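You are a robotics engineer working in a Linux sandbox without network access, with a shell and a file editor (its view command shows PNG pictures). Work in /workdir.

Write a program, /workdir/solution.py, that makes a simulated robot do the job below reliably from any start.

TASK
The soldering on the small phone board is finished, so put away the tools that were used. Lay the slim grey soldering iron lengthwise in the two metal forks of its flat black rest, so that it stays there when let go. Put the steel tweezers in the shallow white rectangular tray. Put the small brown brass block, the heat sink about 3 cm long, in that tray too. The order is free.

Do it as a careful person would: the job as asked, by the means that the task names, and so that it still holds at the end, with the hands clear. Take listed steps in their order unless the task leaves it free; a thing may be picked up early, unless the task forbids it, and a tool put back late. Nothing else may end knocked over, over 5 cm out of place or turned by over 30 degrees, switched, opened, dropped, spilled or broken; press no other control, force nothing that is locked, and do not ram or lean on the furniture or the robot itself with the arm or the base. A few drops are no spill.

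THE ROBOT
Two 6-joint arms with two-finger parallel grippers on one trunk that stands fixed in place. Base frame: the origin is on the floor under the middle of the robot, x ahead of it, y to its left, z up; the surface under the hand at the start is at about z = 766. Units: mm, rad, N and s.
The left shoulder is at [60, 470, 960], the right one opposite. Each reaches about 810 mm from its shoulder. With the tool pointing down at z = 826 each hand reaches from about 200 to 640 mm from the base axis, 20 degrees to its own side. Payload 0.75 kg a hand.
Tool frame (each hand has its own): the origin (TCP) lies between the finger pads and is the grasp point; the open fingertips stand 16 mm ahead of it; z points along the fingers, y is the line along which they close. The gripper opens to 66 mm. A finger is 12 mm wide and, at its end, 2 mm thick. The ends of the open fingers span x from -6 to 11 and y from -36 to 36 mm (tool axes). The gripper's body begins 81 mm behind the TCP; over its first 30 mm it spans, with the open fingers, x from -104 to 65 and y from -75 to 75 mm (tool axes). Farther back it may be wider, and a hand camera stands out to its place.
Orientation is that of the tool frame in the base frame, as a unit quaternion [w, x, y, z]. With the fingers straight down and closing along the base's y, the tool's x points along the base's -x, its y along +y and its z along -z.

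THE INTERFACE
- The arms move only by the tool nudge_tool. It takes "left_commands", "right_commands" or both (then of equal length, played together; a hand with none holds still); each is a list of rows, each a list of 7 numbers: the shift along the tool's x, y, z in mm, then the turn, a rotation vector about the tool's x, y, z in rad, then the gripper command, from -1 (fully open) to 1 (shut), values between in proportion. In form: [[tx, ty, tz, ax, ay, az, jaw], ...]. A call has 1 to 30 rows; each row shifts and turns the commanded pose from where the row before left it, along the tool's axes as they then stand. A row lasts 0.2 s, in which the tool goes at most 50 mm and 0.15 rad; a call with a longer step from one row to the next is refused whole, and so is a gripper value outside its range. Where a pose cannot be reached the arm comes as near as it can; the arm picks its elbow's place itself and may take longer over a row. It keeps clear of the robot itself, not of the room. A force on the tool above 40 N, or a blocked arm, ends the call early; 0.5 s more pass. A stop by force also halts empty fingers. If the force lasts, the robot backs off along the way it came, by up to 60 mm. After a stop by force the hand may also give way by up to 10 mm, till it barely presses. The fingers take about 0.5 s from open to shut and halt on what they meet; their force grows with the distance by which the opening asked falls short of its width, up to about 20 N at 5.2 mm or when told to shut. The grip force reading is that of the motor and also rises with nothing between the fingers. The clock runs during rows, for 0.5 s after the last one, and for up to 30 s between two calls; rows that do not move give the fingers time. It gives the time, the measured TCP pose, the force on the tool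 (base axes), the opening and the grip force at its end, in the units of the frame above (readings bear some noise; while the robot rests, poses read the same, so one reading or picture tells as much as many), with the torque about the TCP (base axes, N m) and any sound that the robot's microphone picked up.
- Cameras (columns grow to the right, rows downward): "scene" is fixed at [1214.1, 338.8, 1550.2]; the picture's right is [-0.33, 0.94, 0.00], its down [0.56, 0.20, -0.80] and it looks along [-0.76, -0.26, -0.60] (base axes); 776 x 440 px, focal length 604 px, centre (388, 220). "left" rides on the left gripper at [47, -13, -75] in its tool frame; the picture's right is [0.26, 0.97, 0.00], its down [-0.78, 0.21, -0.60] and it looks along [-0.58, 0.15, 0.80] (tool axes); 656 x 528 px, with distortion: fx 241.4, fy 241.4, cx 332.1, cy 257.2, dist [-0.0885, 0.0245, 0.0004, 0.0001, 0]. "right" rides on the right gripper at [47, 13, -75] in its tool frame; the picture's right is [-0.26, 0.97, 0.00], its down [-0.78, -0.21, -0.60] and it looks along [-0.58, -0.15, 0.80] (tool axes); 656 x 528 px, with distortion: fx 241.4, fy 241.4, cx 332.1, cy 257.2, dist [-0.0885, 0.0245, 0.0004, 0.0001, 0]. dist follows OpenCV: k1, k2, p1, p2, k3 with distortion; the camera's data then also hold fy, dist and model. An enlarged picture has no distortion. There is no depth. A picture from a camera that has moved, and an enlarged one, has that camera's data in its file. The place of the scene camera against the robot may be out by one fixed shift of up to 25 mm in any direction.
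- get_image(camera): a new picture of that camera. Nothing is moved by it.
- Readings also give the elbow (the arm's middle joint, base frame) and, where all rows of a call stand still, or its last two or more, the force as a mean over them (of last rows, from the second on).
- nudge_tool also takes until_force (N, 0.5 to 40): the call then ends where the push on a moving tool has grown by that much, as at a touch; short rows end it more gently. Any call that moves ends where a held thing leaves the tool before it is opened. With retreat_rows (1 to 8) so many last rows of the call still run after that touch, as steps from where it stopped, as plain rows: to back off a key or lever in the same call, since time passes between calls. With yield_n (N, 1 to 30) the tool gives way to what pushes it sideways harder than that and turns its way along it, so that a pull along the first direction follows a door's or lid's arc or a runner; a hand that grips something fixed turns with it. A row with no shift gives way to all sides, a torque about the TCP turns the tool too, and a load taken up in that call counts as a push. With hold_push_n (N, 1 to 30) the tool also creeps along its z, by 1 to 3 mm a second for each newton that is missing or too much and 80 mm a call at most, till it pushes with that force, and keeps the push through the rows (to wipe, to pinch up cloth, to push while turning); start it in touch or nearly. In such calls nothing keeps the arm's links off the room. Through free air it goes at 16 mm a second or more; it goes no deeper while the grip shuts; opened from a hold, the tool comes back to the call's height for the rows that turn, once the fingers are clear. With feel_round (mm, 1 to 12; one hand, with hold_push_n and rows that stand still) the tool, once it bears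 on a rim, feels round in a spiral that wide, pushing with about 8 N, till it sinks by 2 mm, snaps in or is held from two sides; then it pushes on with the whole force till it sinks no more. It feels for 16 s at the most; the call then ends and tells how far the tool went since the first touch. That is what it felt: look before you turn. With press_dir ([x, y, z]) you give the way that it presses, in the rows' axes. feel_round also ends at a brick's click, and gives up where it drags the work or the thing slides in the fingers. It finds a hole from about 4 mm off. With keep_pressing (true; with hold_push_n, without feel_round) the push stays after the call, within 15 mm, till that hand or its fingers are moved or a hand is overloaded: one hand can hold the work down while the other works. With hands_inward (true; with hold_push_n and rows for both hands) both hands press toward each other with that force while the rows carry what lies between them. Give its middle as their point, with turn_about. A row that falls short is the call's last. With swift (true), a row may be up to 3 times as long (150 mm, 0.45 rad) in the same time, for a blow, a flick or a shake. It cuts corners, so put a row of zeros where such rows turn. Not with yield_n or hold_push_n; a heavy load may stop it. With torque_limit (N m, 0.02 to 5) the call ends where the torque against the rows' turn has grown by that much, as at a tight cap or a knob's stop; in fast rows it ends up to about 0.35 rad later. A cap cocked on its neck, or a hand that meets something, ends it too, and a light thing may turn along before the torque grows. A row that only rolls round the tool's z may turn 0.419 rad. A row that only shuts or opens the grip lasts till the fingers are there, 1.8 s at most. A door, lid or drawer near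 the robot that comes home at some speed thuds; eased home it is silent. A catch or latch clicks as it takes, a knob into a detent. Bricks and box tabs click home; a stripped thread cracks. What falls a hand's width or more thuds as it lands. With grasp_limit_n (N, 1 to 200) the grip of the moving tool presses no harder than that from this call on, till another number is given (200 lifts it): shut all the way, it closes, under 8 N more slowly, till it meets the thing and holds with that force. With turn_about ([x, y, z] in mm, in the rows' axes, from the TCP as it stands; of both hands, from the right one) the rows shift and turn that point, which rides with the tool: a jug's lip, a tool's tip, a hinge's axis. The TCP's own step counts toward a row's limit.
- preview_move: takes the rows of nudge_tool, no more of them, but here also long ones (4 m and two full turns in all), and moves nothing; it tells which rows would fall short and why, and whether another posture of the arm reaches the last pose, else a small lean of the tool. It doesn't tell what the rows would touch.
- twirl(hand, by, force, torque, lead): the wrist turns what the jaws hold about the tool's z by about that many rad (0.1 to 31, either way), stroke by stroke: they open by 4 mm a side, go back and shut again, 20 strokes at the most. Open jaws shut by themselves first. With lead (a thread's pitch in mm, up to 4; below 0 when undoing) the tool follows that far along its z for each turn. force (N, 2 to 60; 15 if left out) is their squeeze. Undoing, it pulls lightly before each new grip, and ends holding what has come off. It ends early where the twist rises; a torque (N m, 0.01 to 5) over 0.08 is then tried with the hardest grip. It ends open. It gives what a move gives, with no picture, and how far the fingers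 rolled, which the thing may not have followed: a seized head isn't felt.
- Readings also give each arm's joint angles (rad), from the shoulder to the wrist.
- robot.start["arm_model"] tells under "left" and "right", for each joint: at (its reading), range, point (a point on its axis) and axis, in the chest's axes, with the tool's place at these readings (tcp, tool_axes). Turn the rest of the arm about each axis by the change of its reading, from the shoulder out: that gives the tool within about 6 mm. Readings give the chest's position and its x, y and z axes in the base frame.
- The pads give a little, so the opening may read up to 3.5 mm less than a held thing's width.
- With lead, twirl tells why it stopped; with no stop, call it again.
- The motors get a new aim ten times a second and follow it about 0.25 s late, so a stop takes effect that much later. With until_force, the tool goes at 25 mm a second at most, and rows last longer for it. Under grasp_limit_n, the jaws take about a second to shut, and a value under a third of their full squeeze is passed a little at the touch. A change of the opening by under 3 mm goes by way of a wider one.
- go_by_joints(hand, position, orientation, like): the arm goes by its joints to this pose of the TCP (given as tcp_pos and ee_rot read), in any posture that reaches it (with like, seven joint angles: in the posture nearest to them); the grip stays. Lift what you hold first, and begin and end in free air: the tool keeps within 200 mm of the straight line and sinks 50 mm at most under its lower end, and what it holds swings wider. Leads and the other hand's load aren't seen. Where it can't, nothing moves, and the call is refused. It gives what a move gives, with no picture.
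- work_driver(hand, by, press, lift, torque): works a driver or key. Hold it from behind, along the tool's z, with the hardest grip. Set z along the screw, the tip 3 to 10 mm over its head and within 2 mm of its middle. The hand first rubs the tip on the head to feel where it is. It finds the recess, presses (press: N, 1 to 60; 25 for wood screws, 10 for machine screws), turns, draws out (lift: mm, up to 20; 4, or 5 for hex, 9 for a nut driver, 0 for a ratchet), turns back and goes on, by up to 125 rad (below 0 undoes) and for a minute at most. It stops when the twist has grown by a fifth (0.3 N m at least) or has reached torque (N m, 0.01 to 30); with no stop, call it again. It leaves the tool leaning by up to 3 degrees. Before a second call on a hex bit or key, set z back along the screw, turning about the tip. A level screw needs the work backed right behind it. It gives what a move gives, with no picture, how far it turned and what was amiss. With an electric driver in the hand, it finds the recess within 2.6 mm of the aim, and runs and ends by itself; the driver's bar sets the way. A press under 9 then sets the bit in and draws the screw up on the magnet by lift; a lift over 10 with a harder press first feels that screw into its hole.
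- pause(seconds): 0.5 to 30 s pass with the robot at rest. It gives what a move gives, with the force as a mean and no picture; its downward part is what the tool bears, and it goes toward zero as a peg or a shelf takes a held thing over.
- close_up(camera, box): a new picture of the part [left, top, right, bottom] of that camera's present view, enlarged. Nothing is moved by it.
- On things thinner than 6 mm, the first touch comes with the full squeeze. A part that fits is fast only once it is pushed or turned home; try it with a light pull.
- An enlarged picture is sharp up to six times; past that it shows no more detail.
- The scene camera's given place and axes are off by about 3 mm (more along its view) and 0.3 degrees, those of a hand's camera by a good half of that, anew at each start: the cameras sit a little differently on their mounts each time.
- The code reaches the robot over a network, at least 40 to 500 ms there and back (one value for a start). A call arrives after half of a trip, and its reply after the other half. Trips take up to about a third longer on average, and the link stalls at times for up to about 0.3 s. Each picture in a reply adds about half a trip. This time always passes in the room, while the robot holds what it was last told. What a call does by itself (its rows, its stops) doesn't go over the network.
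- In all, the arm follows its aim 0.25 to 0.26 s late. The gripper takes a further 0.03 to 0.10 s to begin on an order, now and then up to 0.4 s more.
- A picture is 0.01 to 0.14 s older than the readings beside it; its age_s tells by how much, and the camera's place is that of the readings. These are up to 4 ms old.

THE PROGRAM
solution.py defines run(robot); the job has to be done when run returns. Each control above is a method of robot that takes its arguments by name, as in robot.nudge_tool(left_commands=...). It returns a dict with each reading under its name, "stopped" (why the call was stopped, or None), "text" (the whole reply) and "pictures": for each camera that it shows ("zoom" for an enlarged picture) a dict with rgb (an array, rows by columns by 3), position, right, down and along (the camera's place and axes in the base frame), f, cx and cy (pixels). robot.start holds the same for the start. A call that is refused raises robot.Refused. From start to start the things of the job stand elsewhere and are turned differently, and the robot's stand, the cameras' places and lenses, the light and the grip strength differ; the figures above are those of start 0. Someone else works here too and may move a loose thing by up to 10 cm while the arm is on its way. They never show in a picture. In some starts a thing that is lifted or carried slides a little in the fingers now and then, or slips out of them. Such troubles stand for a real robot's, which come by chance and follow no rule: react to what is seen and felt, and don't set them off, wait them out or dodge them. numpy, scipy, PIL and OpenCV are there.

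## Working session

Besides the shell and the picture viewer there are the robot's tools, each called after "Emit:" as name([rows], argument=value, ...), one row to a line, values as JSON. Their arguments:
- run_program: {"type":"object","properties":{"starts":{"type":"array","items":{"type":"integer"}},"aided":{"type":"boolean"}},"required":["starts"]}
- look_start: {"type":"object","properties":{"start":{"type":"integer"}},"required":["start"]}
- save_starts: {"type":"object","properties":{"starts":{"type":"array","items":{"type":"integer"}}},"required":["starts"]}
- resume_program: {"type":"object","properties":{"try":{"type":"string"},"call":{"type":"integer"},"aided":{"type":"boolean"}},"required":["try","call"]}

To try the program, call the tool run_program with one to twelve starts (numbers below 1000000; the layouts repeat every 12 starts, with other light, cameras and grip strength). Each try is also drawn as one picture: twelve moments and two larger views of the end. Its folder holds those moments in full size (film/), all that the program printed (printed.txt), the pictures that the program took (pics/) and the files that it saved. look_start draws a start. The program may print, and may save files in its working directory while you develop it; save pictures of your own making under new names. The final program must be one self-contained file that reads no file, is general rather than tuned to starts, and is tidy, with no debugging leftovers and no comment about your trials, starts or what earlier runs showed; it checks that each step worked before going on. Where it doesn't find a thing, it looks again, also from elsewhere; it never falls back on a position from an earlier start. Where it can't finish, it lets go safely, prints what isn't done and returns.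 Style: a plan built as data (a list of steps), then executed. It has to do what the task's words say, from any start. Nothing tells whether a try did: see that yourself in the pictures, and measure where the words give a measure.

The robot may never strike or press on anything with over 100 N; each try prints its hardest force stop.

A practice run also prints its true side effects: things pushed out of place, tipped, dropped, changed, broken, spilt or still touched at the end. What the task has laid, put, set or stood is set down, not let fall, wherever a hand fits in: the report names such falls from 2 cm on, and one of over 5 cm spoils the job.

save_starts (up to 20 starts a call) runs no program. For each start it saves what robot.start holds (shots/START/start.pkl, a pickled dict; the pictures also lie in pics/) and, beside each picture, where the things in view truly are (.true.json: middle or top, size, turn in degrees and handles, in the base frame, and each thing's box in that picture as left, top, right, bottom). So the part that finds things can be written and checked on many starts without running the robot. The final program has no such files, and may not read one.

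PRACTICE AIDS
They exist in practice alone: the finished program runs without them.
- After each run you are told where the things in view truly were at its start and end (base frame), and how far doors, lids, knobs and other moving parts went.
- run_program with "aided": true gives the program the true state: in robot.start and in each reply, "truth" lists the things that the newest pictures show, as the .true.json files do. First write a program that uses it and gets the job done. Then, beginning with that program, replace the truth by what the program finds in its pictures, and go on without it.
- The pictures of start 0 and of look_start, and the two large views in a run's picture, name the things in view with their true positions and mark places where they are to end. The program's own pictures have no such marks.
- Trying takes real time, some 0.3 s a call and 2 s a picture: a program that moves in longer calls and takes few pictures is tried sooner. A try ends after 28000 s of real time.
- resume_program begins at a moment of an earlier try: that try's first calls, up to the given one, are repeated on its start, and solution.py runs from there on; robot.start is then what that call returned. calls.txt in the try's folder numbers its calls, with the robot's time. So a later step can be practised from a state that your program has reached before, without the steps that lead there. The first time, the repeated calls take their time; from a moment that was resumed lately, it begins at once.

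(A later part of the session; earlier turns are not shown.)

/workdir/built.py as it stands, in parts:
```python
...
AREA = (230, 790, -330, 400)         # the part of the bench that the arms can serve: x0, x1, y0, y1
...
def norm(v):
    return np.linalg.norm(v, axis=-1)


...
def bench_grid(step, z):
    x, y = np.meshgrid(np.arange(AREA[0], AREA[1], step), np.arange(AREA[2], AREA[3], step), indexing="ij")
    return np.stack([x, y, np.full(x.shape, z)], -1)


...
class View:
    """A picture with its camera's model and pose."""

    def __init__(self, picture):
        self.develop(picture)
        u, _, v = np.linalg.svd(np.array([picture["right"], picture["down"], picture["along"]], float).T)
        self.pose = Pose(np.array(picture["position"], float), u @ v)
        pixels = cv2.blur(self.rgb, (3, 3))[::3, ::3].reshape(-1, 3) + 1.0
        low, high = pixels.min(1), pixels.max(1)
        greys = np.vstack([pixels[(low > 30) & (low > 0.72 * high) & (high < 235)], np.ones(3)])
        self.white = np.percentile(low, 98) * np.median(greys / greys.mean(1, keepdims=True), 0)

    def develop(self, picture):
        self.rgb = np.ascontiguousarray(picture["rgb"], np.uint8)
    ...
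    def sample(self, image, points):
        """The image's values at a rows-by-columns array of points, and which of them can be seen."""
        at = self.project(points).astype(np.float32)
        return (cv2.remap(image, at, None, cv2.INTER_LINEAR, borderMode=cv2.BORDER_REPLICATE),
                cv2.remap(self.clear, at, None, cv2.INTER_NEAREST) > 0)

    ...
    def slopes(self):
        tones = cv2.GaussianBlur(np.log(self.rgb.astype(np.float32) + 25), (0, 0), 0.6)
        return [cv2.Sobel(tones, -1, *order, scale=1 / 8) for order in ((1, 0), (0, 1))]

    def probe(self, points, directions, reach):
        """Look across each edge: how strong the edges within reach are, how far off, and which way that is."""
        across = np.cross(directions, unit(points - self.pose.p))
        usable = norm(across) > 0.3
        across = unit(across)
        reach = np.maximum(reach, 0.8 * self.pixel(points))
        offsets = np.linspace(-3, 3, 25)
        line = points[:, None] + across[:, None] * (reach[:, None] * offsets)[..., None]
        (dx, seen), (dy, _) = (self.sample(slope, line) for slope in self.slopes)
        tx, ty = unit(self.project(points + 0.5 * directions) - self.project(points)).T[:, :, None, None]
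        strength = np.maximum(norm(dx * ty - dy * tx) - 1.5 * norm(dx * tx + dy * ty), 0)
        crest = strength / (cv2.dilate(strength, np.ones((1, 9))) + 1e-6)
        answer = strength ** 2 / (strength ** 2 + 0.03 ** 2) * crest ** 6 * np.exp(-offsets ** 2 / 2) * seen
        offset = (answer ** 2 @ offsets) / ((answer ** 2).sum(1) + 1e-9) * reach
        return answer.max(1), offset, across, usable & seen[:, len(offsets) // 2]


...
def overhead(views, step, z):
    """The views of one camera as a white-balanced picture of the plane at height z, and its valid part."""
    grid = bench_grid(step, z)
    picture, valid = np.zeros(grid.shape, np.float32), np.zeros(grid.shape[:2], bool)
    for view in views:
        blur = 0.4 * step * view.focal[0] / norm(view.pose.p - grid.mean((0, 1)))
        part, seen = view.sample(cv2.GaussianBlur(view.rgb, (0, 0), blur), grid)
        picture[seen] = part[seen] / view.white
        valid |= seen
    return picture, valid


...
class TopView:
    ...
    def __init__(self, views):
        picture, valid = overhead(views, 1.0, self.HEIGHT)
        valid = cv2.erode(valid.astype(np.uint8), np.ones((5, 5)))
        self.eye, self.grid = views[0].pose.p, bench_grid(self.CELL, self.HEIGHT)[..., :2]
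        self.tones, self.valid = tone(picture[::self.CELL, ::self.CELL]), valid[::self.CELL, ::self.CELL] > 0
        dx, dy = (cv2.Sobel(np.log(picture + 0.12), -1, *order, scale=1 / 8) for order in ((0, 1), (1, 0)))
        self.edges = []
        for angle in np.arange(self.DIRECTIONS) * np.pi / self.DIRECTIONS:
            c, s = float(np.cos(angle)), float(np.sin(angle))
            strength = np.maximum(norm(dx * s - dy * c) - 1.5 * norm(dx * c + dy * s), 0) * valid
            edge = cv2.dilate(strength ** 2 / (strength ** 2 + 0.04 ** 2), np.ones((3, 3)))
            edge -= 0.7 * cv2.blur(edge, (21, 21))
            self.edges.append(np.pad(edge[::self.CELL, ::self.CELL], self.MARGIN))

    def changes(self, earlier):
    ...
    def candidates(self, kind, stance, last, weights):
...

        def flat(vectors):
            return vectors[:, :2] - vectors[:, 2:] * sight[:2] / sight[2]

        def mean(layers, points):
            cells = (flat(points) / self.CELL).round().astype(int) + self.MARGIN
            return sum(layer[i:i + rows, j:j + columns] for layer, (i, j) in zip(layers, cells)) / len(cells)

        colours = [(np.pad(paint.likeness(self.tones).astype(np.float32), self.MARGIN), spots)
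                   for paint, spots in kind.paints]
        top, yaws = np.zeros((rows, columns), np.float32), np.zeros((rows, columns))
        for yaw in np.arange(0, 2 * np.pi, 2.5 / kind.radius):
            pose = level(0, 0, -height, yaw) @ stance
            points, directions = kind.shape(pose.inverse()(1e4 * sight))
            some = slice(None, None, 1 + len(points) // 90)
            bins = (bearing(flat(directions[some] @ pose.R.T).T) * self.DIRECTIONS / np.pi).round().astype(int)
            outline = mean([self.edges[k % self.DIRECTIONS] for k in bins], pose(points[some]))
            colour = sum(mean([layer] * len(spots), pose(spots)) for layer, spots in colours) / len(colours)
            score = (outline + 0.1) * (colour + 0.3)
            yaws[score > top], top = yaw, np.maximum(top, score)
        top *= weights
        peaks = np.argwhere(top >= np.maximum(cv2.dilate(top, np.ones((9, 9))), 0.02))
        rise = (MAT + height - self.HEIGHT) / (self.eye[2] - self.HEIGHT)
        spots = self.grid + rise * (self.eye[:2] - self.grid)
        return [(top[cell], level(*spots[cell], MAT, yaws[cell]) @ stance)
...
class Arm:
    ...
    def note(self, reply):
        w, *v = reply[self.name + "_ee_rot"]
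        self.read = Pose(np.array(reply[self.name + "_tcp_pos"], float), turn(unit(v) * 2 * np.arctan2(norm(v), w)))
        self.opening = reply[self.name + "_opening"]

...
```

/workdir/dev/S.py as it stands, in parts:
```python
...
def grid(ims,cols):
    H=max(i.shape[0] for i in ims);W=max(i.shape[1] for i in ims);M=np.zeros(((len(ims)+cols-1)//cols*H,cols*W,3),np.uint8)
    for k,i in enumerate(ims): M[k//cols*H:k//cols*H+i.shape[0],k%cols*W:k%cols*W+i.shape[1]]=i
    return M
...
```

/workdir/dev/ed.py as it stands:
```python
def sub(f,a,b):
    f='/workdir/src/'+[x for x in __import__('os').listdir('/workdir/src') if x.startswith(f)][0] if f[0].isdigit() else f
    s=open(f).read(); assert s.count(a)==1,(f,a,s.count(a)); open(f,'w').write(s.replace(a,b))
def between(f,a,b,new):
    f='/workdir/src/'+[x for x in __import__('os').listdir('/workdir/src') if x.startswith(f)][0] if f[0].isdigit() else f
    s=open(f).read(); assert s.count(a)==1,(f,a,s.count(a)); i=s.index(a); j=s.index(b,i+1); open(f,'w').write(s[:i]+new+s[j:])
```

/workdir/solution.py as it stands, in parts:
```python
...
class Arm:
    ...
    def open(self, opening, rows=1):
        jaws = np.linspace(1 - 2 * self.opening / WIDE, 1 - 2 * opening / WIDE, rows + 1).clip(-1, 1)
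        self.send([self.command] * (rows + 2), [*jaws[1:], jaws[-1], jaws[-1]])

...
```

View /workdir/runs/042_start280/film.png

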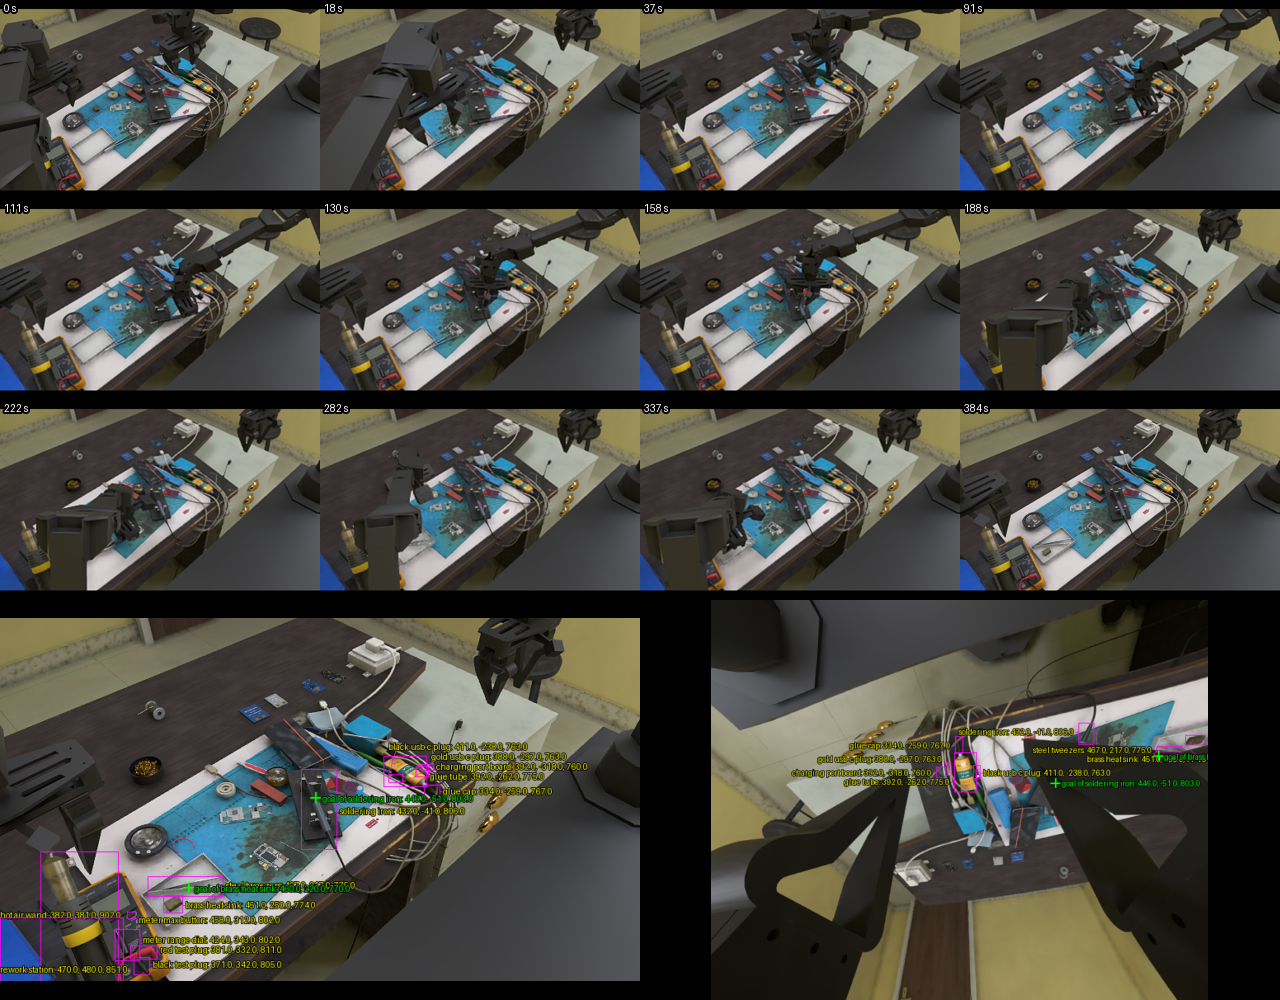

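```bash
cd /workdir && cat dev/build.py && python3 dev/build.py final && awk 'length>120' solution.py | wc -l; grep -n "DEV\|LOG\|SHOW\|SAVE\|truth\|open(\"" solution.py; python3 -m pyflakes solution.py 2>&1 | head; wc -l solution.py
```

```text
import glob,sys
s=''.join(open(f).read() for f in sorted(glob.glob('/workdir/src/*.py')))
if sys.argv[1:]==['final']: s=''.join(l for l in s.splitlines(True) if not l.rstrip().endswith('#DEV'))
else: s+=open('/workdir/dev/devtail.py').read()
compile(s,'solution.py','exec');open('/workdir/solution.py','w').write(s);print(len(s.splitlines()),'lines')
1495 lines
0
python3.13: No module named pyflakes
1495 solution.py
```

```bash
cd /workdir && cp solution.py dev/final_c.py && rm -rf dev/src_v7 && cp -r src dev/src_v7 && python3 - <<'E'
import ast,re,collections
s=open('solution.py').read(); t=ast.parse(s)
names=collections.Counter(re.findall(r'[A-Za-z_][A-Za-z_0-9]*',s))
defs=set()
for n in ast.walk(t):
    if isinstance(n,(ast.FunctionDef,ast.ClassDef)): defs.add(n.name)
    if isinstance(n,ast.Name) and isinstance(n.ctx,ast.Store): defs.add(n.id)
    if isinstance(n,ast.Attribute) and isinstance(n.ctx,ast.Store): defs.add(n.attr)
    if isinstance(n,ast.alias): defs.add(n.asname or n.name)
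print([d for d in defs if names[d]<2])
E
```

```text
['run', '__call__', '__matmul__', '__sub__']
```

Emit:
run_program(starts=[1024,1025,1026,1027,1028,1029,1030,1031,1032,1033,1034,1035])

```text
start 1024: the simulator could not run this start; take another

start 1025: the simulator could not run this start; take another

start 1026: the simulator could not run this start; take another

start 1027: the simulator could not run this start; take another

start 1028: the program ran to its end; ended at 326 s after 148 calls; force stops 0; side effects: none; picture: runs/043_start1028/film.png
truly, at the start (base frame, mm): soldering iron middle [416.0, -37.0, 776.0], turned -23.0 degrees; iron rest top [497.0, -51.0, 804.0], turned 153.0 degrees; steel tweezers middle [461.0, 149.0, 775.0], turned 172.0 degrees; parts tray top [510.0, 220.0, 770.0], turned -92.0 degrees; brass heat sink middle [568.0, 121.0, 774.0], turned -51.0 degrees; hot air wand middle [432.0, 381.0, 902.0], turned -96.0 degrees; red test plug middle [430.0, 332.0, 811.0], turned -99.0 degrees; black test plug middle [421.0, 342.0, 805.0], turned -99.0 degrees; meter range dial middle [474.0, 343.0, 802.0], turned to -0.0 degrees (shut -120.0, open 120.0); meter max button middle [508.0, 312.0, 802.0], slid to -0.0 (shut 0.0, open 2.0); iron temperature knob middle [401.0, 463.0, 849.0], turned to 0.0 degrees (shut -120.0, open 120.0); meter hold button middle [516.0, 363.0, 798.0], slid to -0.0 (shut 0.0, open 2.0); tweezer leaf middle [452.0, 151.0, 775.0], turned to -0.0 degrees (shut 0.0, open 10.0); multimeter middle [507.0, 336.0, 781.0], turned -99.0 degrees; parts tray middle [510.0, 220.0, 774.0], turned -90.0 degrees; iron switch middle [404.0, 461.0, 801.0], slid to -0.0 (shut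 0.0, open 12.0)
truly, at the end (base frame, mm): soldering iron middle [481.0, -42.0, 807.0], turned -109.0 degrees; iron rest top [497.0, -49.0, 804.0], turned 153.0 degrees; steel tweezers middle [518.0, 218.0, 775.0], turned 152.0 degrees; parts tray top [510.0, 220.0, 770.0], turned -92.0 degrees; brass heat sink middle [498.0, 251.0, 774.0], turned 20.0 degrees; hot air wand middle [432.0, 381.0, 902.0], turned -96.0 degrees; red test plug middle [430.0, 332.0, 811.0], turned -99.0 degrees; glue cap middle [384.0, -259.0, 767.0], turned -93.0 degrees; black test plug middle [421.0, 342.0, 805.0], turned -99.0 degrees; iron temperature knob middle [401.0, 463.0, 849.0], turned to 0.0 degrees (shut -120.0, open 120.0); glue tube middle [442.0, -262.0, 775.0], turned -93.0 degrees; gold usb-c plug middle [438.0, -297.0, 763.0], turned -96.0 degrees; meter range dial middle [474.0, 343.0, 802.0], turned to -0.0 degrees (shut -120.0, open 120.0); black usb-c plug middle [461.0, -238.0, 763.0], turned -86.0 degrees; charging port board middle [442.0, -318.0, 760.0], turned -90.0 degrees; meter max button middle [508.0, 312.0, 802.0], slid to -0.0 (shut 0.0, open 2.0)
truly, parts that move: meter range dial turns from -120 (shut) to 120 (open) degrees: -0 at the start, -0 to -0 on the way, -0 at the end; meter max button slides from 0 (shut) to 2 (open) mm: -0 at the start, -0 to -0 on the way, -0 at the end; iron temperature knob turns from -120 (shut) to 120 (open) degrees: 0 at the start, 0 to 0 on the way, 0 at the end; meter hold button slides from 0 (shut) to 2 (open) mm: -0 at the start, -0 to -0 on the way, -0 at the end; tweezer leaf turns from 0 (shut) to 10 (open) degrees: -0 at the start, -0 to 10.5 on the way, -0 at the end; iron switch slides from 0 (shut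) to 12 (open) mm: -0 at the start, -0 to -0 on the way, -0 at the end
Done: the soldering iron into the iron rest
Done: the tweezers into the tray
Done: the heat sink into the tray

start 1029: the simulator could not run this start; take another

start 1030: the simulator could not run this start; take another

start 1031: the simulator could not run this start; take another

start 1032: the simulator could not run this start; take another

start 1033: the program ran to its end; ended at 311 s after 147 calls; force stops 0; side effects: none; picture: runs/043_start1033/film.png
truly, at the start (base frame, mm): soldering iron middle [363.0, -36.0, 776.0], turned -26.0 degrees; iron rest top [446.0, -53.0, 803.0], turned 150.0 degrees; steel tweezers middle [411.0, 149.0, 775.0], turned 173.0 degrees; parts tray top [460.0, 220.0, 770.0], turned -92.0 degrees; brass heat sink middle [597.0, 118.0, 774.0], turned -75.0 degrees; hot air wand middle [382.0, 381.0, 902.0], turned -96.0 degrees; iron rest middle [458.0, -59.0, 800.0], turned -119.0 degrees; red test plug middle [380.0, 332.0, 811.0], turned -99.0 degrees; dirty usb cable middle [454.0, -117.0, 771.0]; round opening pick middle [445.0, -150.0, 770.0], turned -90.0 degrees; red backing film middle [465.0, -140.0, 770.0], turned -90.0 degrees; black test plug middle [371.0, 342.0, 805.0], turned -99.0 degrees; meter max button middle [458.0, 312.0, 802.0], slid to -0.0 (shut 0.0, open 2.0); meter range dial middle [424.0, 343.0, 802.0], turned to -0.0 degrees (shut -120.0, open 120.0); tweezer leaf middle [402.0, 151.0, 775.0], turned to -0.0 degrees (shut 0.0, open 10.0); glue cap middle [334.0, -259.0, 767.0], turned -93.0 degrees
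truly, at the end (base frame, mm): soldering iron middle [431.0, -42.0, 807.0], turned -118.0 degrees; iron rest top [446.0, -51.0, 803.0], turned 150.0 degrees; steel tweezers middle [465.0, 219.0, 775.0], turned 151.0 degrees; parts tray top [460.0, 220.0, 770.0], turned -92.0 degrees; brass heat sink middle [451.0, 255.0, 773.0], turned 23.0 degrees; hot air wand middle [382.0, 381.0, 902.0], turned -96.0 degrees; red test plug middle [380.0, 332.0, 811.0], turned -99.0 degrees; black test plug middle [371.0, 342.0, 805.0], turned -99.0 degrees; glue cap middle [334.0, -259.0, 767.0], turned -93.0 degrees; iron temperature knob middle [351.0, 463.0, 849.0], turned to 0.0 degrees (shut -120.0, open 120.0); meter range dial middle [424.0, 343.0, 802.0], turned to -0.0 degrees (shut -120.0, open 120.0); glue tube middle [392.0, -262.0, 775.0], turned -93.0 degrees; meter max button middle [458.0, 312.0, 802.0], slid to -0.0 (shut 0.0, open 2.0); gold usb-c plug middle [388.0, -297.0, 763.0], turned -96.0 degrees; black usb-c plug middle [411.0, -238.0, 763.0], turned -86.0 degrees; charging port board middle [392.0, -318.0, 760.0], turned -90.0 degrees
truly, parts that move: meter max button slides from 0 (shut) to 2 (open) mm: -0 at the start, -0 to -0 on the way, -0 at the end; meter range dial turns from -120 (shut) to 120 (open) degrees: -0 at the start, -0 to -0 on the way, -0 at the end; tweezer leaf turns from 0 (shut) to 10 (open) degrees: -0 at the start, -0 to 10.5 on the way, -0 at the end; uv torch button slides from 0 (shut) to 2 (open) mm: -0 at the start, -0 to -0 on the way, -0 at the end; iron temperature knob turns from -120 (shut) to 120 (open) degrees: 0 at the start, 0 to 0 on the way, 0 at the end; meter hold button slides from 0 (shut) to 2 (open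) mm: -0 at the start, -0 to -0 on the way, -0 at the end
Done: the soldering iron into the iron rest
Done: the tweezers into the tray
Done: the heat sink into the tray

start 1034: the simulator could not run this start; take another

start 1035: the simulator could not run this start; take another
```

```bash
cd /workdir; df -h . /tmp; free -m; du -sh runs shots view dev 2>/dev/null; ls -la runs | grep 043; for d in runs/043_*; do echo $d $(ls $d | tr '\n' ' '); done; ps -eo pid,user,pcpu,pmem,etime,args --sort=-pmem | head -8
```

```text
Filesystem      Size  Used Avail Use% Mounted on
/dev/vda        252G   19G   63G  23% /
/dev/vda        252G   19G   63G  23% /
               total        used        free      shared  buff/cache   available
Mem:            3984         383        3550          13         290        3601
Swap:              0           0           0
14G	runs
886M	shots
12M	view
1.9G	dev
drwxr-xr-x   4 agent agent  4096 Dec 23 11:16 043_start1024
drwxr-xr-x   4 agent agent  4096 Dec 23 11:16 043_start1025
drwxr-xr-x   4 agent agent  4096 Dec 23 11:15 043_start1026
drwxr-xr-x   4 agent agent  4096 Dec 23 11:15 043_start1027
drwxr-xr-x   4 agent agent  4096 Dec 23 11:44 043_start1028
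drwxr-xr-x   4 agent agent  4096 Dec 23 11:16 043_start1029
drwxr-xr-x   4 agent agent  4096 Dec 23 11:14 043_start1030
drwxr-xr-x   4 agent agent  4096 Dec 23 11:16 043_start1031
drwxr-xr-x   4 agent agent  4096 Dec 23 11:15 043_start1032
drwxr-xr-x   4 agent agent  4096 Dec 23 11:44 043_start1033
drwxr-xr-x   4 agent agent  4096 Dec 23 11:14 043_start1034
drwxr-xr-x   4 agent agent  4096 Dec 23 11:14 043_start1035
runs/043_start1024 pics printed.txt solution.py
runs/043_start1025 pics printed.txt solution.py
runs/043_start1026 pics printed.txt solution.py
runs/043_start1027 pics printed.txt solution.py
runs/043_start1028 calls.txt film film.png pics printed.txt solution.py
runs/043_start1029 pics printed.txt solution.py
runs/043_start1030 pics printed.txt solution.py
runs/043_start1031 pics printed.txt solution.py
runs/043_start1032 pics printed.txt solution.py
runs/043_start1033 calls.txt film film.png pics printed.txt solution.py
runs/043_start1034 pics printed.txt solution.py
runs/043_start1035 pics printed.txt solution.py
  PID USER     %CPU %MEM     ELAPSED COMMAND
    1 root      0.5  0.3    14:38:37 /process_api --firecracker-init --addr 0.0.0.0:2024 --max-ws-buffer-size 32768 --block-local-connections --log-vsock-port 5002 --control-vsock-port 5001 --listen-vsock-port 2024 --tcp-readiness-only --auth-required
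 3677 agent     0.0  0.1       00:00 ps -eo pid,user,pcpu,pmem,etime,args --sort=-pmem
  445 agent     0.0  0.0    14:38:30 bash /dev/fd/3
 3632 agent     0.0  0.0       00:00 bash /dev/fd/3
 3678 agent     0.0  0.0       00:00 head -8
 3633 agent     0.0  0.0       00:00 bash /dev/fd/3
```

```bash
cd /workdir && for d in runs/043_*; do echo $d $(ls $d/pics | wc -l) $(ls $d/pics | tail -1) "| $(head -c 300 $d/printed.txt | tr '\n' ' ')"; done
```

```text
runs/043_start1024 34 027_zoom.png | 
runs/043_start1025 30 023_zoom.png | 
runs/043_start1026 34 024_zoom.png | 
runs/043_start1027 34 026_zoom.png | 
runs/043_start1028 136 181_zoom.png | Done: the soldering iron into the iron rest Done: the tweezers into the tray Done: the heat sink into the tray 
runs/043_start1029 30 022_zoom.png | 
runs/043_start1030 34 030_zoom.png | 
runs/043_start1031 34 026_zoom.png | 
runs/043_start1032 30 024_zoom.png | 
runs/043_start1033 132 177_zoom.png | Done: the soldering iron into the iron rest Done: the tweezers into the tray Done: the heat sink into the tray 
runs/043_start1034 34 026_zoom.png | 
runs/043_start1035 34 024_zoom.png | 
```

View /workdir/runs/043_start1028/film.png

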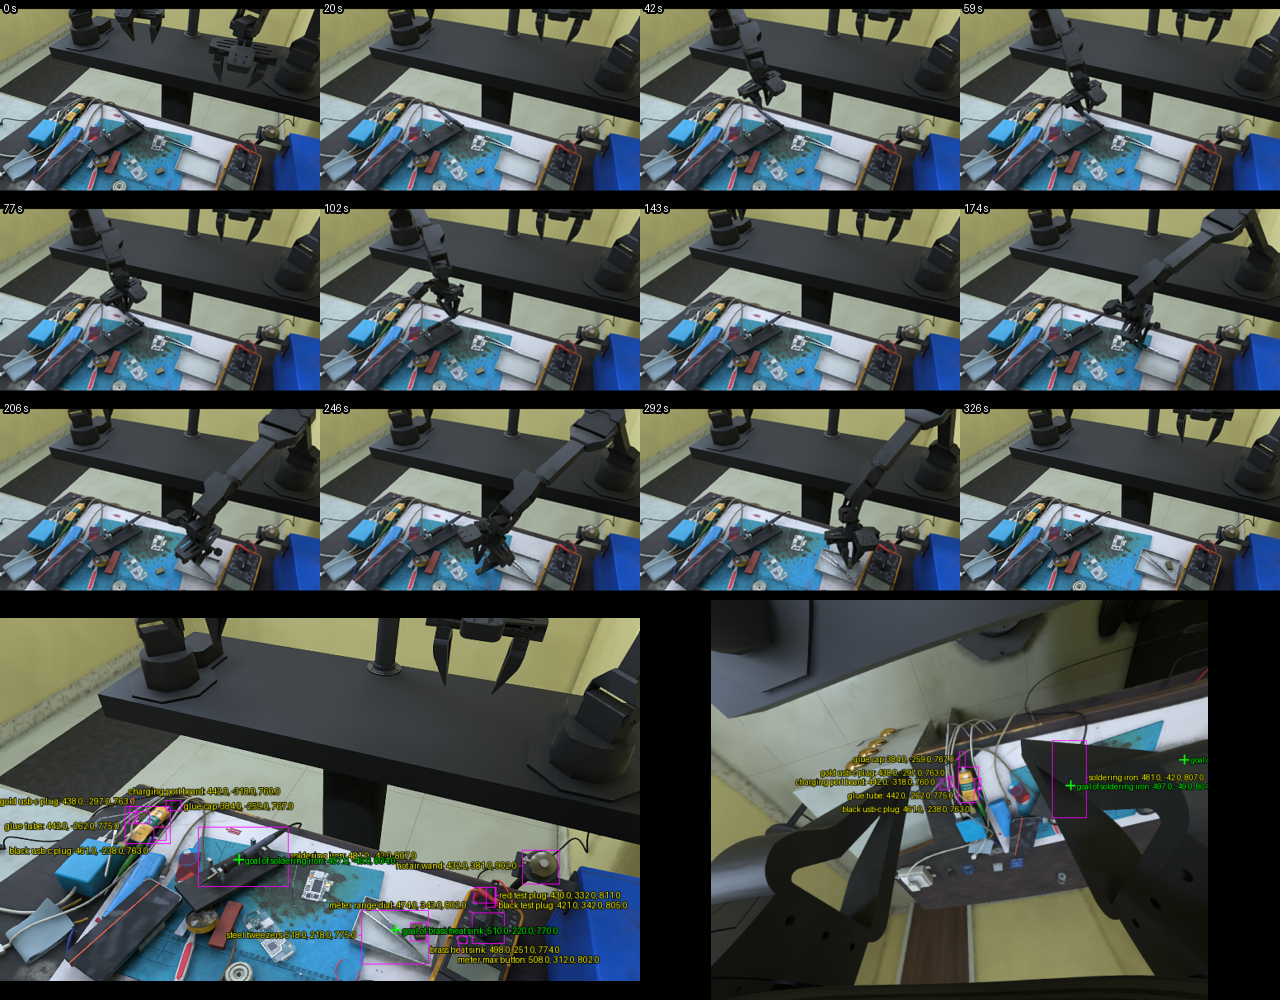

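```bash
cd /workdir && python3 - <<'E'
s=open('dev/t63.py').read()
s=s.replace("for a in w.arms: a.move=lambda *a,**k: None","""def mv(*a,**k):
    while r.i<len(r.rec) and r.rec[r.i][0]=='nudge_tool':
        for a in w.arms: a.note(r.rec[r.i][2])
        r.i+=1
for a in w.arms: a.move=mv; a.open=mv""")
open('dev/t63.py','w').write(s)
E
echo BEFORE; python3 dev/t63.py runs/042_start1023
cd dev && python3 - <<'E'
from ed import *
sub('20','''        part, seen = view.sample(cv2.GaussianBlur(view.rgb, (0, 0), blur), grid)
        picture[seen] = part[seen] / view.white
        valid |= seen
''','''        blurred = cv2.GaussianBlur(view.rgb, (0, 0), blur)
        for strip in (slice(row, row + 40) for row in range(0, len(grid), 40)):
            part, seen = view.sample(blurred, grid[strip])
            picture[strip][seen] = part[seen] / view.white
            valid[strip] |= seen
''')
E
cd ..; echo AFTER; python3 dev/t63.py runs/042_start1023
```

```text
BEFORE
start {'VmRSS': 10, 'RssAnon': 3, 'VmHWM': 10}
import {'VmRSS': 80, 'RssAnon': 37, 'VmHWM': 80}
replay {'VmRSS': 99, 'RssAnon': 55, 'VmHWM': 100}
worker {'VmRSS': 102, 'RssAnon': 55, 'VmHWM': 105}
  Eyes calibrate {'VmRSS': 106, 'RssAnon': 59, 'VmHWM': 109} {'VmRSS': 182, 'RssAnon': 134, 'VmHWM': 182} 1.0
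  Bench __init__ {'VmRSS': 183, 'RssAnon': 134, 'VmHWM': 183} {'VmRSS': 202, 'RssAnon': 153, 'VmHWM': 385} 1.4
  Bench locate {'VmRSS': 202, 'RssAnon': 153, 'VmHWM': 385} {'VmRSS': 215, 'RssAnon': 161, 'VmHWM': 385} 2.9
  TopView __init__ {'VmRSS': 212, 'RssAnon': 158, 'VmHWM': 385} {'VmRSS': 260, 'RssAnon': 206, 'VmHWM': 385} 0.3
  TopView __init__ {'VmRSS': 260, 'RssAnon': 206, 'VmHWM': 385} {'VmRSS': 281, 'RssAnon': 227, 'VmHWM': 385} 0.3
  TopView __init__ {'VmRSS': 281, 'RssAnon': 227, 'VmHWM': 385} {'VmRSS': 296, 'RssAnon': 242, 'VmHWM': 385} 0.3
  TopView __init__ {'VmRSS': 296, 'RssAnon': 242, 'VmHWM': 385} {'VmRSS': 313, 'RssAnon': 259, 'VmHWM': 385} 0.3
  Eyes draw_map {'VmRSS': 183, 'RssAnon': 134, 'VmHWM': 183} {'VmRSS': 329, 'RssAnon': 275, 'VmHWM': 385} 37.5
  TopView __init__ {'VmRSS': 329, 'RssAnon': 275, 'VmHWM': 385} {'VmRSS': 351, 'RssAnon': 297, 'VmHWM': 385} 0.3
  TopView __init__ {'VmRSS': 351, 'RssAnon': 297, 'VmHWM': 385} {'VmRSS': 363, 'RssAnon': 309, 'VmHWM': 385} 0.3
  TopView __init__ {'VmRSS': 363, 'RssAnon': 309, 'VmHWM': 385} {'VmRSS': 382, 'RssAnon': 329, 'VmHWM': 385} 0.3
survey {'VmRSS': 382, 'RssAnon': 329, 'VmHWM': 385} 1461 14 (440, 776, 3) 43.490068756
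found {'VmRSS': 384, 'RssAnon': 330, 'VmHWM': 385} 93.90278407
grasp {'VmRSS': 384, 'RssAnon': 330, 'VmHWM': 385} 115.098518051
iron rest [473.66 -96.85 786.62]
soldering iron [379.07 -76.58 776.68]
tray [473.57 181.13 768.94]
tweezers [419.71 109.68 775.2 ]
heat sink [623.08  67.97 774.34]
AFTER
start {'VmRSS': 10, 'RssAnon': 3, 'VmHWM': 10}
import {'VmRSS': 80, 'RssAnon': 37, 'VmHWM': 80}
replay {'VmRSS': 99, 'RssAnon': 55, 'VmHWM': 99}
worker {'VmRSS': 102, 'RssAnon': 55, 'VmHWM': 105}
  Eyes calibrate {'VmRSS': 106, 'RssAnon': 59, 'VmHWM': 108} {'VmRSS': 182, 'RssAnon': 134, 'VmHWM': 182} 1.1
  Bench __init__ {'VmRSS': 182, 'RssAnon': 134, 'VmHWM': 182} {'VmRSS': 208, 'RssAnon': 159, 'VmHWM': 301} 0.9
  Bench locate {'VmRSS': 208, 'RssAnon': 159, 'VmHWM': 301} {'VmRSS': 220, 'RssAnon': 167, 'VmHWM': 301} 2.7
  TopView __init__ {'VmRSS': 217, 'RssAnon': 164, 'VmHWM': 301} {'VmRSS': 252, 'RssAnon': 199, 'VmHWM': 301} 0.3
  TopView __init__ {'VmRSS': 252, 'RssAnon': 199, 'VmHWM': 301} {'VmRSS': 267, 'RssAnon': 214, 'VmHWM': 301} 0.3
  TopView __init__ {'VmRSS': 267, 'RssAnon': 214, 'VmHWM': 301} {'VmRSS': 283, 'RssAnon': 230, 'VmHWM': 301} 0.3
  TopView __init__ {'VmRSS': 283, 'RssAnon': 230, 'VmHWM': 301} {'VmRSS': 300, 'RssAnon': 247, 'VmHWM': 301} 0.3
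  Eyes draw_map {'VmRSS': 182, 'RssAnon': 134, 'VmHWM': 182} {'VmRSS': 325, 'RssAnon': 271, 'VmHWM': 325} 35.7
  TopView __init__ {'VmRSS': 325, 'RssAnon': 271, 'VmHWM': 325} {'VmRSS': 337, 'RssAnon': 284, 'VmHWM': 337} 0.3
  TopView __init__ {'VmRSS': 337, 'RssAnon': 284, 'VmHWM': 337} {'VmRSS': 356, 'RssAnon': 303, 'VmHWM': 356} 0.3
  TopView __init__ {'VmRSS': 356, 'RssAnon': 303, 'VmHWM': 356} {'VmRSS': 373, 'RssAnon': 320, 'VmHWM': 373} 0.3
survey {'VmRSS': 373, 'RssAnon': 320, 'VmHWM': 373} 1461 14 (440, 776, 3) 41.758685713
found {'VmRSS': 375, 'RssAnon': 322, 'VmHWM': 375} 98.542792754
grasp {'VmRSS': 376, 'RssAnon': 322, 'VmHWM': 376} 119.257213052
iron rest [473.66 -96.85 786.62]
soldering iron [379.07 -76.58 776.68]
tray [473.57 181.13 768.94]
tweezers [419.71 109.68 775.2 ]
heat sink [623.08  67.97 774.34]
```

```bash
cd /workdir/dev && python3 - <<'E'
from ed import *
sub('10','''    x, y = np.meshgrid(np.arange(AREA[0], AREA[1], step), np.arange(AREA[2], AREA[3], step), indexing="ij")
    return np.stack([x, y, np.full(x.shape, z)], -1)
''','''    return np.stack(np.broadcast_arrays(np.arange(*AREA[:2], step)[:, None], np.arange(*AREA[2:], step), z), -1)
''')
sub('20','''    """A picture with its camera's model and pose."""

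''','''    """A picture with its camera's model and pose."""

    GRAIN = 2.0 ** -14                                  # the unit of the slopes, which are kept as whole numbers

''')
sub('20','''        return [cv2.Sobel(tones, -1, *order, scale=1 / 8) for order in ((1, 0), (0, 1))]
''','''        return [np.int16(cv2.Sobel(tones, -1, *order, scale=1 / 8 / self.GRAIN).round()) for order in ((1, 0), (0, 1))]
''')
sub('20','''norm(dx * tx + dy * ty), 0)
''','''norm(dx * tx + dy * ty), 0) * self.GRAIN
''')
sub('40','''            self.edges.append(np.pad(edge[::self.CELL, ::self.CELL], self.MARGIN))
''','''            self.edges.append(edge[::self.CELL, ::self.CELL].copy())
''')
sub('40','''        colours = [(np.pad(''','''        edges = [np.pad(edge, self.MARGIN) for edge in self.edges]
        colours = [(np.pad(''')
sub('40','mean([self.edges[k % self.DIRECTIONS]','mean([edges[k % self.DIRECTIONS]')
E
cd ..; python3 dev/t63.py runs/042_start1023; cat dev/t61.py
```

```text
start {'VmRSS': 10, 'RssAnon': 3, 'VmHWM': 10}
import {'VmRSS': 80, 'RssAnon': 37, 'VmHWM': 80}
replay {'VmRSS': 99, 'RssAnon': 55, 'VmHWM': 99}
worker {'VmRSS': 102, 'RssAnon': 55, 'VmHWM': 105}
  Eyes calibrate {'VmRSS': 106, 'RssAnon': 59, 'VmHWM': 109} {'VmRSS': 155, 'RssAnon': 107, 'VmHWM': 155} 1.0
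  Bench __init__ {'VmRSS': 155, 'RssAnon': 107, 'VmHWM': 155} {'VmRSS': 169, 'RssAnon': 119, 'VmHWM': 262} 0.8
  Bench locate {'VmRSS': 169, 'RssAnon': 119, 'VmHWM': 262} {'VmRSS': 181, 'RssAnon': 127, 'VmHWM': 262} 2.7
  TopView __init__ {'VmRSS': 178, 'RssAnon': 125, 'VmHWM': 262} {'VmRSS': 210, 'RssAnon': 157, 'VmHWM': 262} 0.4
  TopView __init__ {'VmRSS': 210, 'RssAnon': 157, 'VmHWM': 262} {'VmRSS': 220, 'RssAnon': 167, 'VmHWM': 262} 0.4
  TopView __init__ {'VmRSS': 220, 'RssAnon': 167, 'VmHWM': 262} {'VmRSS': 230, 'RssAnon': 176, 'VmHWM': 262} 0.4
  TopView __init__ {'VmRSS': 230, 'RssAnon': 176, 'VmHWM': 262} {'VmRSS': 239, 'RssAnon': 186, 'VmHWM': 262} 0.4
  Eyes draw_map {'VmRSS': 155, 'RssAnon': 107, 'VmHWM': 155} {'VmRSS': 251, 'RssAnon': 197, 'VmHWM': 262} 45.7
  TopView __init__ {'VmRSS': 251, 'RssAnon': 197, 'VmHWM': 262} {'VmRSS': 256, 'RssAnon': 202, 'VmHWM': 262} 0.4
  TopView __init__ {'VmRSS': 256, 'RssAnon': 202, 'VmHWM': 262} {'VmRSS': 265, 'RssAnon': 212, 'VmHWM': 265} 0.4
  TopView __init__ {'VmRSS': 265, 'RssAnon': 212, 'VmHWM': 265} {'VmRSS': 275, 'RssAnon': 222, 'VmHWM': 275} 0.4
survey {'VmRSS': 275, 'RssAnon': 222, 'VmHWM': 275} 1461 14 (440, 776, 3) 53.442361749
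found {'VmRSS': 278, 'RssAnon': 224, 'VmHWM': 278} 124.591153943
grasp {'VmRSS': 278, 'RssAnon': 224, 'VmHWM': 278} 150.192718238
iron rest [473.65 -96.85 786.62]
soldering iron [379.07 -76.58 776.67]
tray [473.56 181.12 768.97]
tweezers [419.79 109.78 775.05]
heat sink [623.07  67.96 774.35]
# offline: first detection on all first surveys
import sys,re; sys.path.insert(0,'dev')
exec(open('dev/S.py').read())
seen=set(); runs=[]
for f in sorted(glob.glob('runs/0*/log.txt')):
    s=f.split('start')[1]
    if 12<=int(f[5:8])<39 and s not in seen and glob.glob(f[:-7]+'survey*.pkl'): seen.add(s); runs.append(f)
for f in runs[int(sys.argv[1])::2]:
    views,nt=load(sorted(glob.glob(f[:-7]+'survey*.pkl'))[0]); txt=open(f).read().split('STEP find',1)[-1]
    tops=[TopView(views[:nt])]+[TopView(views[i:i+2]) for i in range(nt,len(views),2)]
    P={}; row=[]
    for k in (REST,IRON,TRAY,TWEEZERS,BLOCK):
        out=[]
        def LOG(*a,**kw): out.append(a)
        p=P[k]=detect(k,tops,views,[(x,q) for x,q in P.items() if x.boxes and q],slack=0.05)
        m=re.search(r'detect '+k.name+r' ([\d.]+) \[(.*?)\]@(.*?),',txt)
        if not m: continue
        e=norm(p.p-np.array(m[2].split(),float)) if p else 999
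        a=abs(wrap((bearing(p.R[:,0])-float(m[3])*DEG)*(2 if k is TRAY else 1)))/DEG if p else 0
        if e>2 or a>6 or out[-1][2]<k.sure or len(out)>3: row.append(f'{k.name} e{e:.0f} a{a:.0f} {out[-1][2]:.2f}/{m[1]} r{len(out)-1}')
    print(f[5:-8],*row,flush=True)
```

Emit:
run_program(starts=[1036,1037,1038,1039,1040,1041,1042,1043,1044,1045,1046,1047])

```text
start 1036: the program ran to its end; ended at 530 s after 240 calls; force stops 0; side effects: none; picture: runs/044_start1036/film.png
truly, at the start (base frame, mm): soldering iron middle [362.0, -35.0, 776.0], turned -27.0 degrees; iron rest top [446.0, -51.0, 803.0], turned 150.0 degrees; steel tweezers middle [411.0, 149.0, 775.0], turned 173.0 degrees; parts tray top [460.0, 220.0, 770.0], turned -92.0 degrees; brass heat sink middle [592.0, 126.0, 774.0], turned 161.0 degrees; dirty usb cable middle [454.0, -117.0, 771.0]; round opening pick middle [445.0, -150.0, 770.0], turned -90.0 degrees; iron rest middle [458.0, -57.0, 800.0], turned -119.0 degrees; red backing film middle [465.0, -140.0, 770.0], turned -90.0 degrees; hot air wand middle [382.0, 381.0, 902.0], turned -96.0 degrees; uv torch button middle [520.0, -177.0, 786.0], slid to -0.0 (shut 0.0, open 2.0); brown usb-c plug middle [495.0, -168.0, 769.0], turned -76.0 degrees; steel spudger middle [498.0, -259.0, 804.0], turned 121.0 degrees; black usb-c plug middle [411.0, -238.0, 763.0], turned -86.0 degrees; cable tag middle [395.0, -245.0, 762.0], turned -90.0 degrees; glue tube middle [392.0, -262.0, 775.0], turned -93.0 degrees
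truly, at the end (base frame, mm): soldering iron middle [431.0, -41.0, 806.0], turned -118.0 degrees; iron rest top [446.0, -51.0, 803.0], turned 150.0 degrees; steel tweezers middle [461.0, 223.0, 775.0], turned -149.0 degrees; parts tray top [460.0, 220.0, 770.0], turned -92.0 degrees; brass heat sink middle [470.0, 252.0, 774.0], turned -106.0 degrees; hot air wand middle [382.0, 381.0, 902.0], turned -96.0 degrees; red test plug middle [380.0, 332.0, 811.0], turned -99.0 degrees; black test plug middle [371.0, 342.0, 805.0], turned -99.0 degrees; glue cap middle [334.0, -259.0, 767.0], turned -93.0 degrees; glue tube middle [392.0, -262.0, 775.0], turned -93.0 degrees; meter range dial middle [424.0, 343.0, 802.0], turned to -0.0 degrees (shut -120.0, open 120.0); gold usb-c plug middle [388.0, -297.0, 763.0], turned -96.0 degrees; meter max button middle [458.0, 312.0, 802.0], slid to -0.0 (shut 0.0, open 2.0); black usb-c plug middle [411.0, -238.0, 763.0], turned -86.0 degrees; charging port board middle [392.0, -318.0, 760.0], turned -90.0 degrees; tweezer leaf middle [452.0, 219.0, 775.0], turned to -0.0 degrees (shut 0.0, open 10.0)
truly, parts that move: uv torch button slides from 0 (shut) to 2 (open) mm: -0 at the start, -0 to -0 on the way, -0 at the end; iron temperature knob turns from -120 (shut) to 120 (open) degrees: 0 at the start, 0 to 0 on the way, 0 at the end; meter range dial turns from -120 (shut) to 120 (open) degrees: -0 at the start, -0 to -0 on the way, -0 at the end; tweezer leaf turns from 0 (shut) to 10 (open) degrees: -0 at the start, -0 to 10.5 on the way, -0 at the end; meter max button slides from 0 (shut) to 2 (open) mm: -0 at the start, -0 to -0 on the way, -0 at the end; meter hold button slides from 0 (shut) to 2 (open) mm: -0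 at the start, -0 to -0 on the way, -0 at the end
Setback with the tweezers, at review: no tweezers in the place last seen
Done: the soldering iron into the iron rest
Done: the tweezers into the tray
Done: the heat sink into the tray

start 1037: the program ran to its end; ended at 401 s after 185 calls; force stops 0; side effects: none; picture: runs/044_start1037/film.png
truly, at the start (base frame, mm): soldering iron middle [364.0, -36.0, 776.0], turned -25.0 degrees; iron rest top [445.0, -53.0, 803.0], turned 148.0 degrees; steel tweezers middle [411.0, 148.0, 775.0], turned 172.0 degrees; parts tray top [460.0, 220.0, 770.0], turned -92.0 degrees; brass heat sink middle [519.0, 127.0, 774.0], turned -52.0 degrees; hot air wand middle [382.0, 381.0, 902.0], turned -96.0 degrees; red test plug middle [381.0, 332.0, 811.0], turned -99.0 degrees; meter max button middle [458.0, 312.0, 802.0], slid to -0.0 (shut 0.0, open 2.0); tweezer leaf middle [402.0, 150.0, 775.0], turned to -0.0 degrees (shut 0.0, open 10.0); parts tray middle [460.0, 220.0, 774.0], turned -90.0 degrees; black test plug middle [371.0, 342.0, 805.0], turned -99.0 degrees; meter range dial middle [424.0, 343.0, 802.0], turned to -0.0 degrees (shut -120.0, open 120.0); multimeter middle [457.0, 336.0, 781.0], turned -99.0 degrees; meter hold button middle [466.0, 363.0, 798.0], slid to -0.0 (shut 0.0, open 2.0); iron rest middle [456.0, -60.0, 800.0], turned -121.0 degrees; phone main board middle [422.0, 82.0, 771.0], turned -83.0 degrees
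truly, at the end (base frame, mm): soldering iron middle [430.0, -42.0, 806.0], turned -120.0 degrees; iron rest top [445.0, -54.0, 802.0], turned 148.0 degrees; steel tweezers middle [462.0, 223.0, 775.0], turned -150.0 degrees; parts tray top [460.0, 220.0, 770.0], turned -92.0 degrees; brass heat sink middle [440.0, 185.0, 776.0], turned -11.0 degrees; hot air wand middle [382.0, 381.0, 902.0], turned -96.0 degrees; red test plug middle [381.0, 332.0, 811.0], turned -99.0 degrees; black test plug middle [371.0, 342.0, 805.0], turned -99.0 degrees; glue cap middle [334.0, -259.0, 767.0], turned -93.0 degrees; iron temperature knob middle [351.0, 462.0, 849.0], turned to 0.0 degrees (shut -120.0, open 120.0); glue tube middle [392.0, -262.0, 775.0], turned -93.0 degrees; meter range dial middle [424.0, 343.0, 802.0], turned to -0.0 degrees (shut -120.0, open 120.0); gold usb-c plug middle [388.0, -297.0, 763.0], turned -96.0 degrees; black usb-c plug middle [411.0, -238.0, 763.0], turned -86.0 degrees; meter max button middle [458.0, 312.0, 802.0], slid to -0.0 (shut 0.0, open 2.0); charging port board middle [392.0, -318.0, 760.0], turned -90.0 degrees
truly, parts that move: meter max button slides from 0 (shut) to 2 (open) mm: -0 at the start, -0 to -0 on the way, -0 at the end; tweezer leaf turns from 0 (shut) to 10 (open) degrees: -0 at the start, -0 to 10.5 on the way, -0 at the end; meter range dial turns from -120 (shut) to 120 (open) degrees: -0 at the start, -0 to -0 on the way, -0 at the end; meter hold button slides from 0 (shut) to 2 (open) mm: -0 at the start, -0 to -0 on the way, -0 at the end; iron temperature knob turns from -120 (shut) to 120 (open) degrees: 0 at the start, 0 to 0 on the way, 0 at the end; uv torch button slides from 0 (shut) to 2 (open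) mm: -0 at the start, -0 to -0 on the way, -0 at the end
Setback with the heat sink, at approach: no heat sink in the place last seen
Done: the soldering iron into the iron rest
Done: the tweezers into the tray
Done: the heat sink into the tray

start 1038: the program ran to its end; ended at 628 s after 274 calls; force stops 0; side effects: none; picture: runs/044_start1038/film.png
truly, at the start (base frame, mm): soldering iron middle [416.0, -37.0, 776.0], turned -23.0 degrees; iron rest top [497.0, -49.0, 804.0], turned 153.0 degrees; steel tweezers middle [461.0, 149.0, 775.0], turned 173.0 degrees; parts tray top [510.0, 220.0, 770.0], turned -92.0 degrees; brass heat sink middle [674.0, 128.0, 774.0], turned -158.0 degrees; hot air wand middle [432.0, 381.0, 902.0], turned -96.0 degrees; red test plug middle [430.0, 332.0, 811.0], turned -99.0 degrees; black test plug middle [421.0, 342.0, 805.0], turned -99.0 degrees; meter range dial middle [474.0, 343.0, 802.0], turned to -0.0 degrees (shut -120.0, open 120.0); meter max button middle [508.0, 312.0, 802.0], slid to -0.0 (shut 0.0, open 2.0); meter hold button middle [516.0, 363.0, 798.0], slid to -0.0 (shut 0.0, open 2.0); iron temperature knob middle [401.0, 463.0, 849.0], turned to 0.0 degrees (shut -120.0, open 120.0); multimeter middle [507.0, 336.0, 781.0], turned -99.0 degrees; parts tray middle [510.0, 220.0, 774.0], turned -90.0 degrees; iron switch middle [404.0, 461.0, 801.0], slid to -0.0 (shut 0.0, open 12.0); air flow knob middle [398.0, 512.0, 849.0], turned to -120.0 degrees (shut -120.0, open 120.0)
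truly, at the end (base frame, mm): soldering iron middle [481.0, -41.0, 807.0], turned -110.0 degrees; iron rest top [497.0, -49.0, 803.0], turned 153.0 degrees; steel tweezers middle [516.0, 218.0, 775.0], turned 151.0 degrees; parts tray top [510.0, 220.0, 770.0], turned -92.0 degrees; brass heat sink middle [535.0, 199.0, 779.0], turned -84.0 degrees; hot air wand middle [432.0, 381.0, 902.0], turned -96.0 degrees; red test plug middle [430.0, 332.0, 811.0], turned -99.0 degrees; glue cap middle [384.0, -259.0, 767.0], turned -93.0 degrees; black test plug middle [421.0, 342.0, 805.0], turned -99.0 degrees; glue tube middle [442.0, -262.0, 775.0], turned -93.0 degrees; gold usb-c plug middle [438.0, -297.0, 763.0], turned -96.0 degrees; meter range dial middle [474.0, 343.0, 802.0], turned to -0.0 degrees (shut -120.0, open 120.0); black usb-c plug middle [461.0, -238.0, 763.0], turned -86.0 degrees; charging port board middle [442.0, -318.0, 760.0], turned -90.0 degrees; meter max button middle [508.0, 312.0, 802.0], slid to -0.0 (shut 0.0, open 2.0); blue bit holder middle [496.0, -239.0, 763.0], turned -71.0 degrees
truly, parts that move: meter range dial turns from -120 (shut) to 120 (open) degrees: -0 at the start, -0 to -0 on the way, -0 at the end; meter max button slides from 0 (shut) to 2 (open) mm: -0 at the start, -0 to -0 on the way, -0 at the end; meter hold button slides from 0 (shut) to 2 (open) mm: -0 at the start, -0 to -0 on the way, -0 at the end; iron temperature knob turns from -120 (shut) to 120 (open) degrees: 0 at the start, 0 to 0 on the way, 0 at the end; iron switch slides from 0 (shut) to 12 (open) mm: -0 at the start, -0 to -0 on the way, -0 at the end; air flow knob turns from -120 (shut) to 120 (open) degrees: -120 at the start, -120 to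 -120 on the way, -120 at the end; tweezer leaf turns from 0 (shut) to 10 (open) degrees: -0 at the start, -0 to 10.5 on the way, -0 at the end; uv torch button slides from 0 (shut) to 2 (open) mm: -0 at the start, -0 to -0 on the way, -0 at the end
Setback with the heat sink, at carry: it slipped out of the fingers
Setback with the heat sink, at approach: the fingers do not go down round it
Done: the soldering iron into the iron rest
Done: the tweezers into the tray
Done: the heat sink into the tray

start 1039: the program ran to its end; ended at 334 s after 151 calls; force stops 0; side effects: none; picture: runs/044_start1039/film.png
truly, at the start (base frame, mm): soldering iron middle [363.0, -36.0, 776.0], turned -26.0 degrees; iron rest top [446.0, -51.0, 803.0], turned 150.0 degrees; steel tweezers middle [411.0, 148.0, 775.0], turned 173.0 degrees; parts tray top [460.0, 220.0, 770.0], turned -92.0 degrees; brass heat sink middle [539.0, 139.0, 774.0], turned -108.0 degrees; hot air wand middle [382.0, 381.0, 902.0], turned -96.0 degrees; meter max button middle [458.0, 312.0, 802.0], slid to -0.0 (shut 0.0, open 2.0); red test plug middle [381.0, 332.0, 811.0], turned -99.0 degrees; meter range dial middle [424.0, 343.0, 802.0], turned to -0.0 degrees (shut -120.0, open 120.0); black test plug middle [371.0, 342.0, 805.0], turned -99.0 degrees; meter hold button middle [466.0, 363.0, 798.0], slid to -0.0 (shut 0.0, open 2.0); multimeter middle [457.0, 336.0, 781.0], turned -99.0 degrees; parts tray middle [460.0, 220.0, 774.0], turned -90.0 degrees; iron temperature knob middle [351.0, 462.0, 849.0], turned to 0.0 degrees (shut -120.0, open 120.0); iron rest middle [458.0, -57.0, 800.0], turned -119.0 degrees; tweezer leaf middle [402.0, 150.0, 775.0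], turned to -0.0 degrees (shut 0.0, open 10.0)
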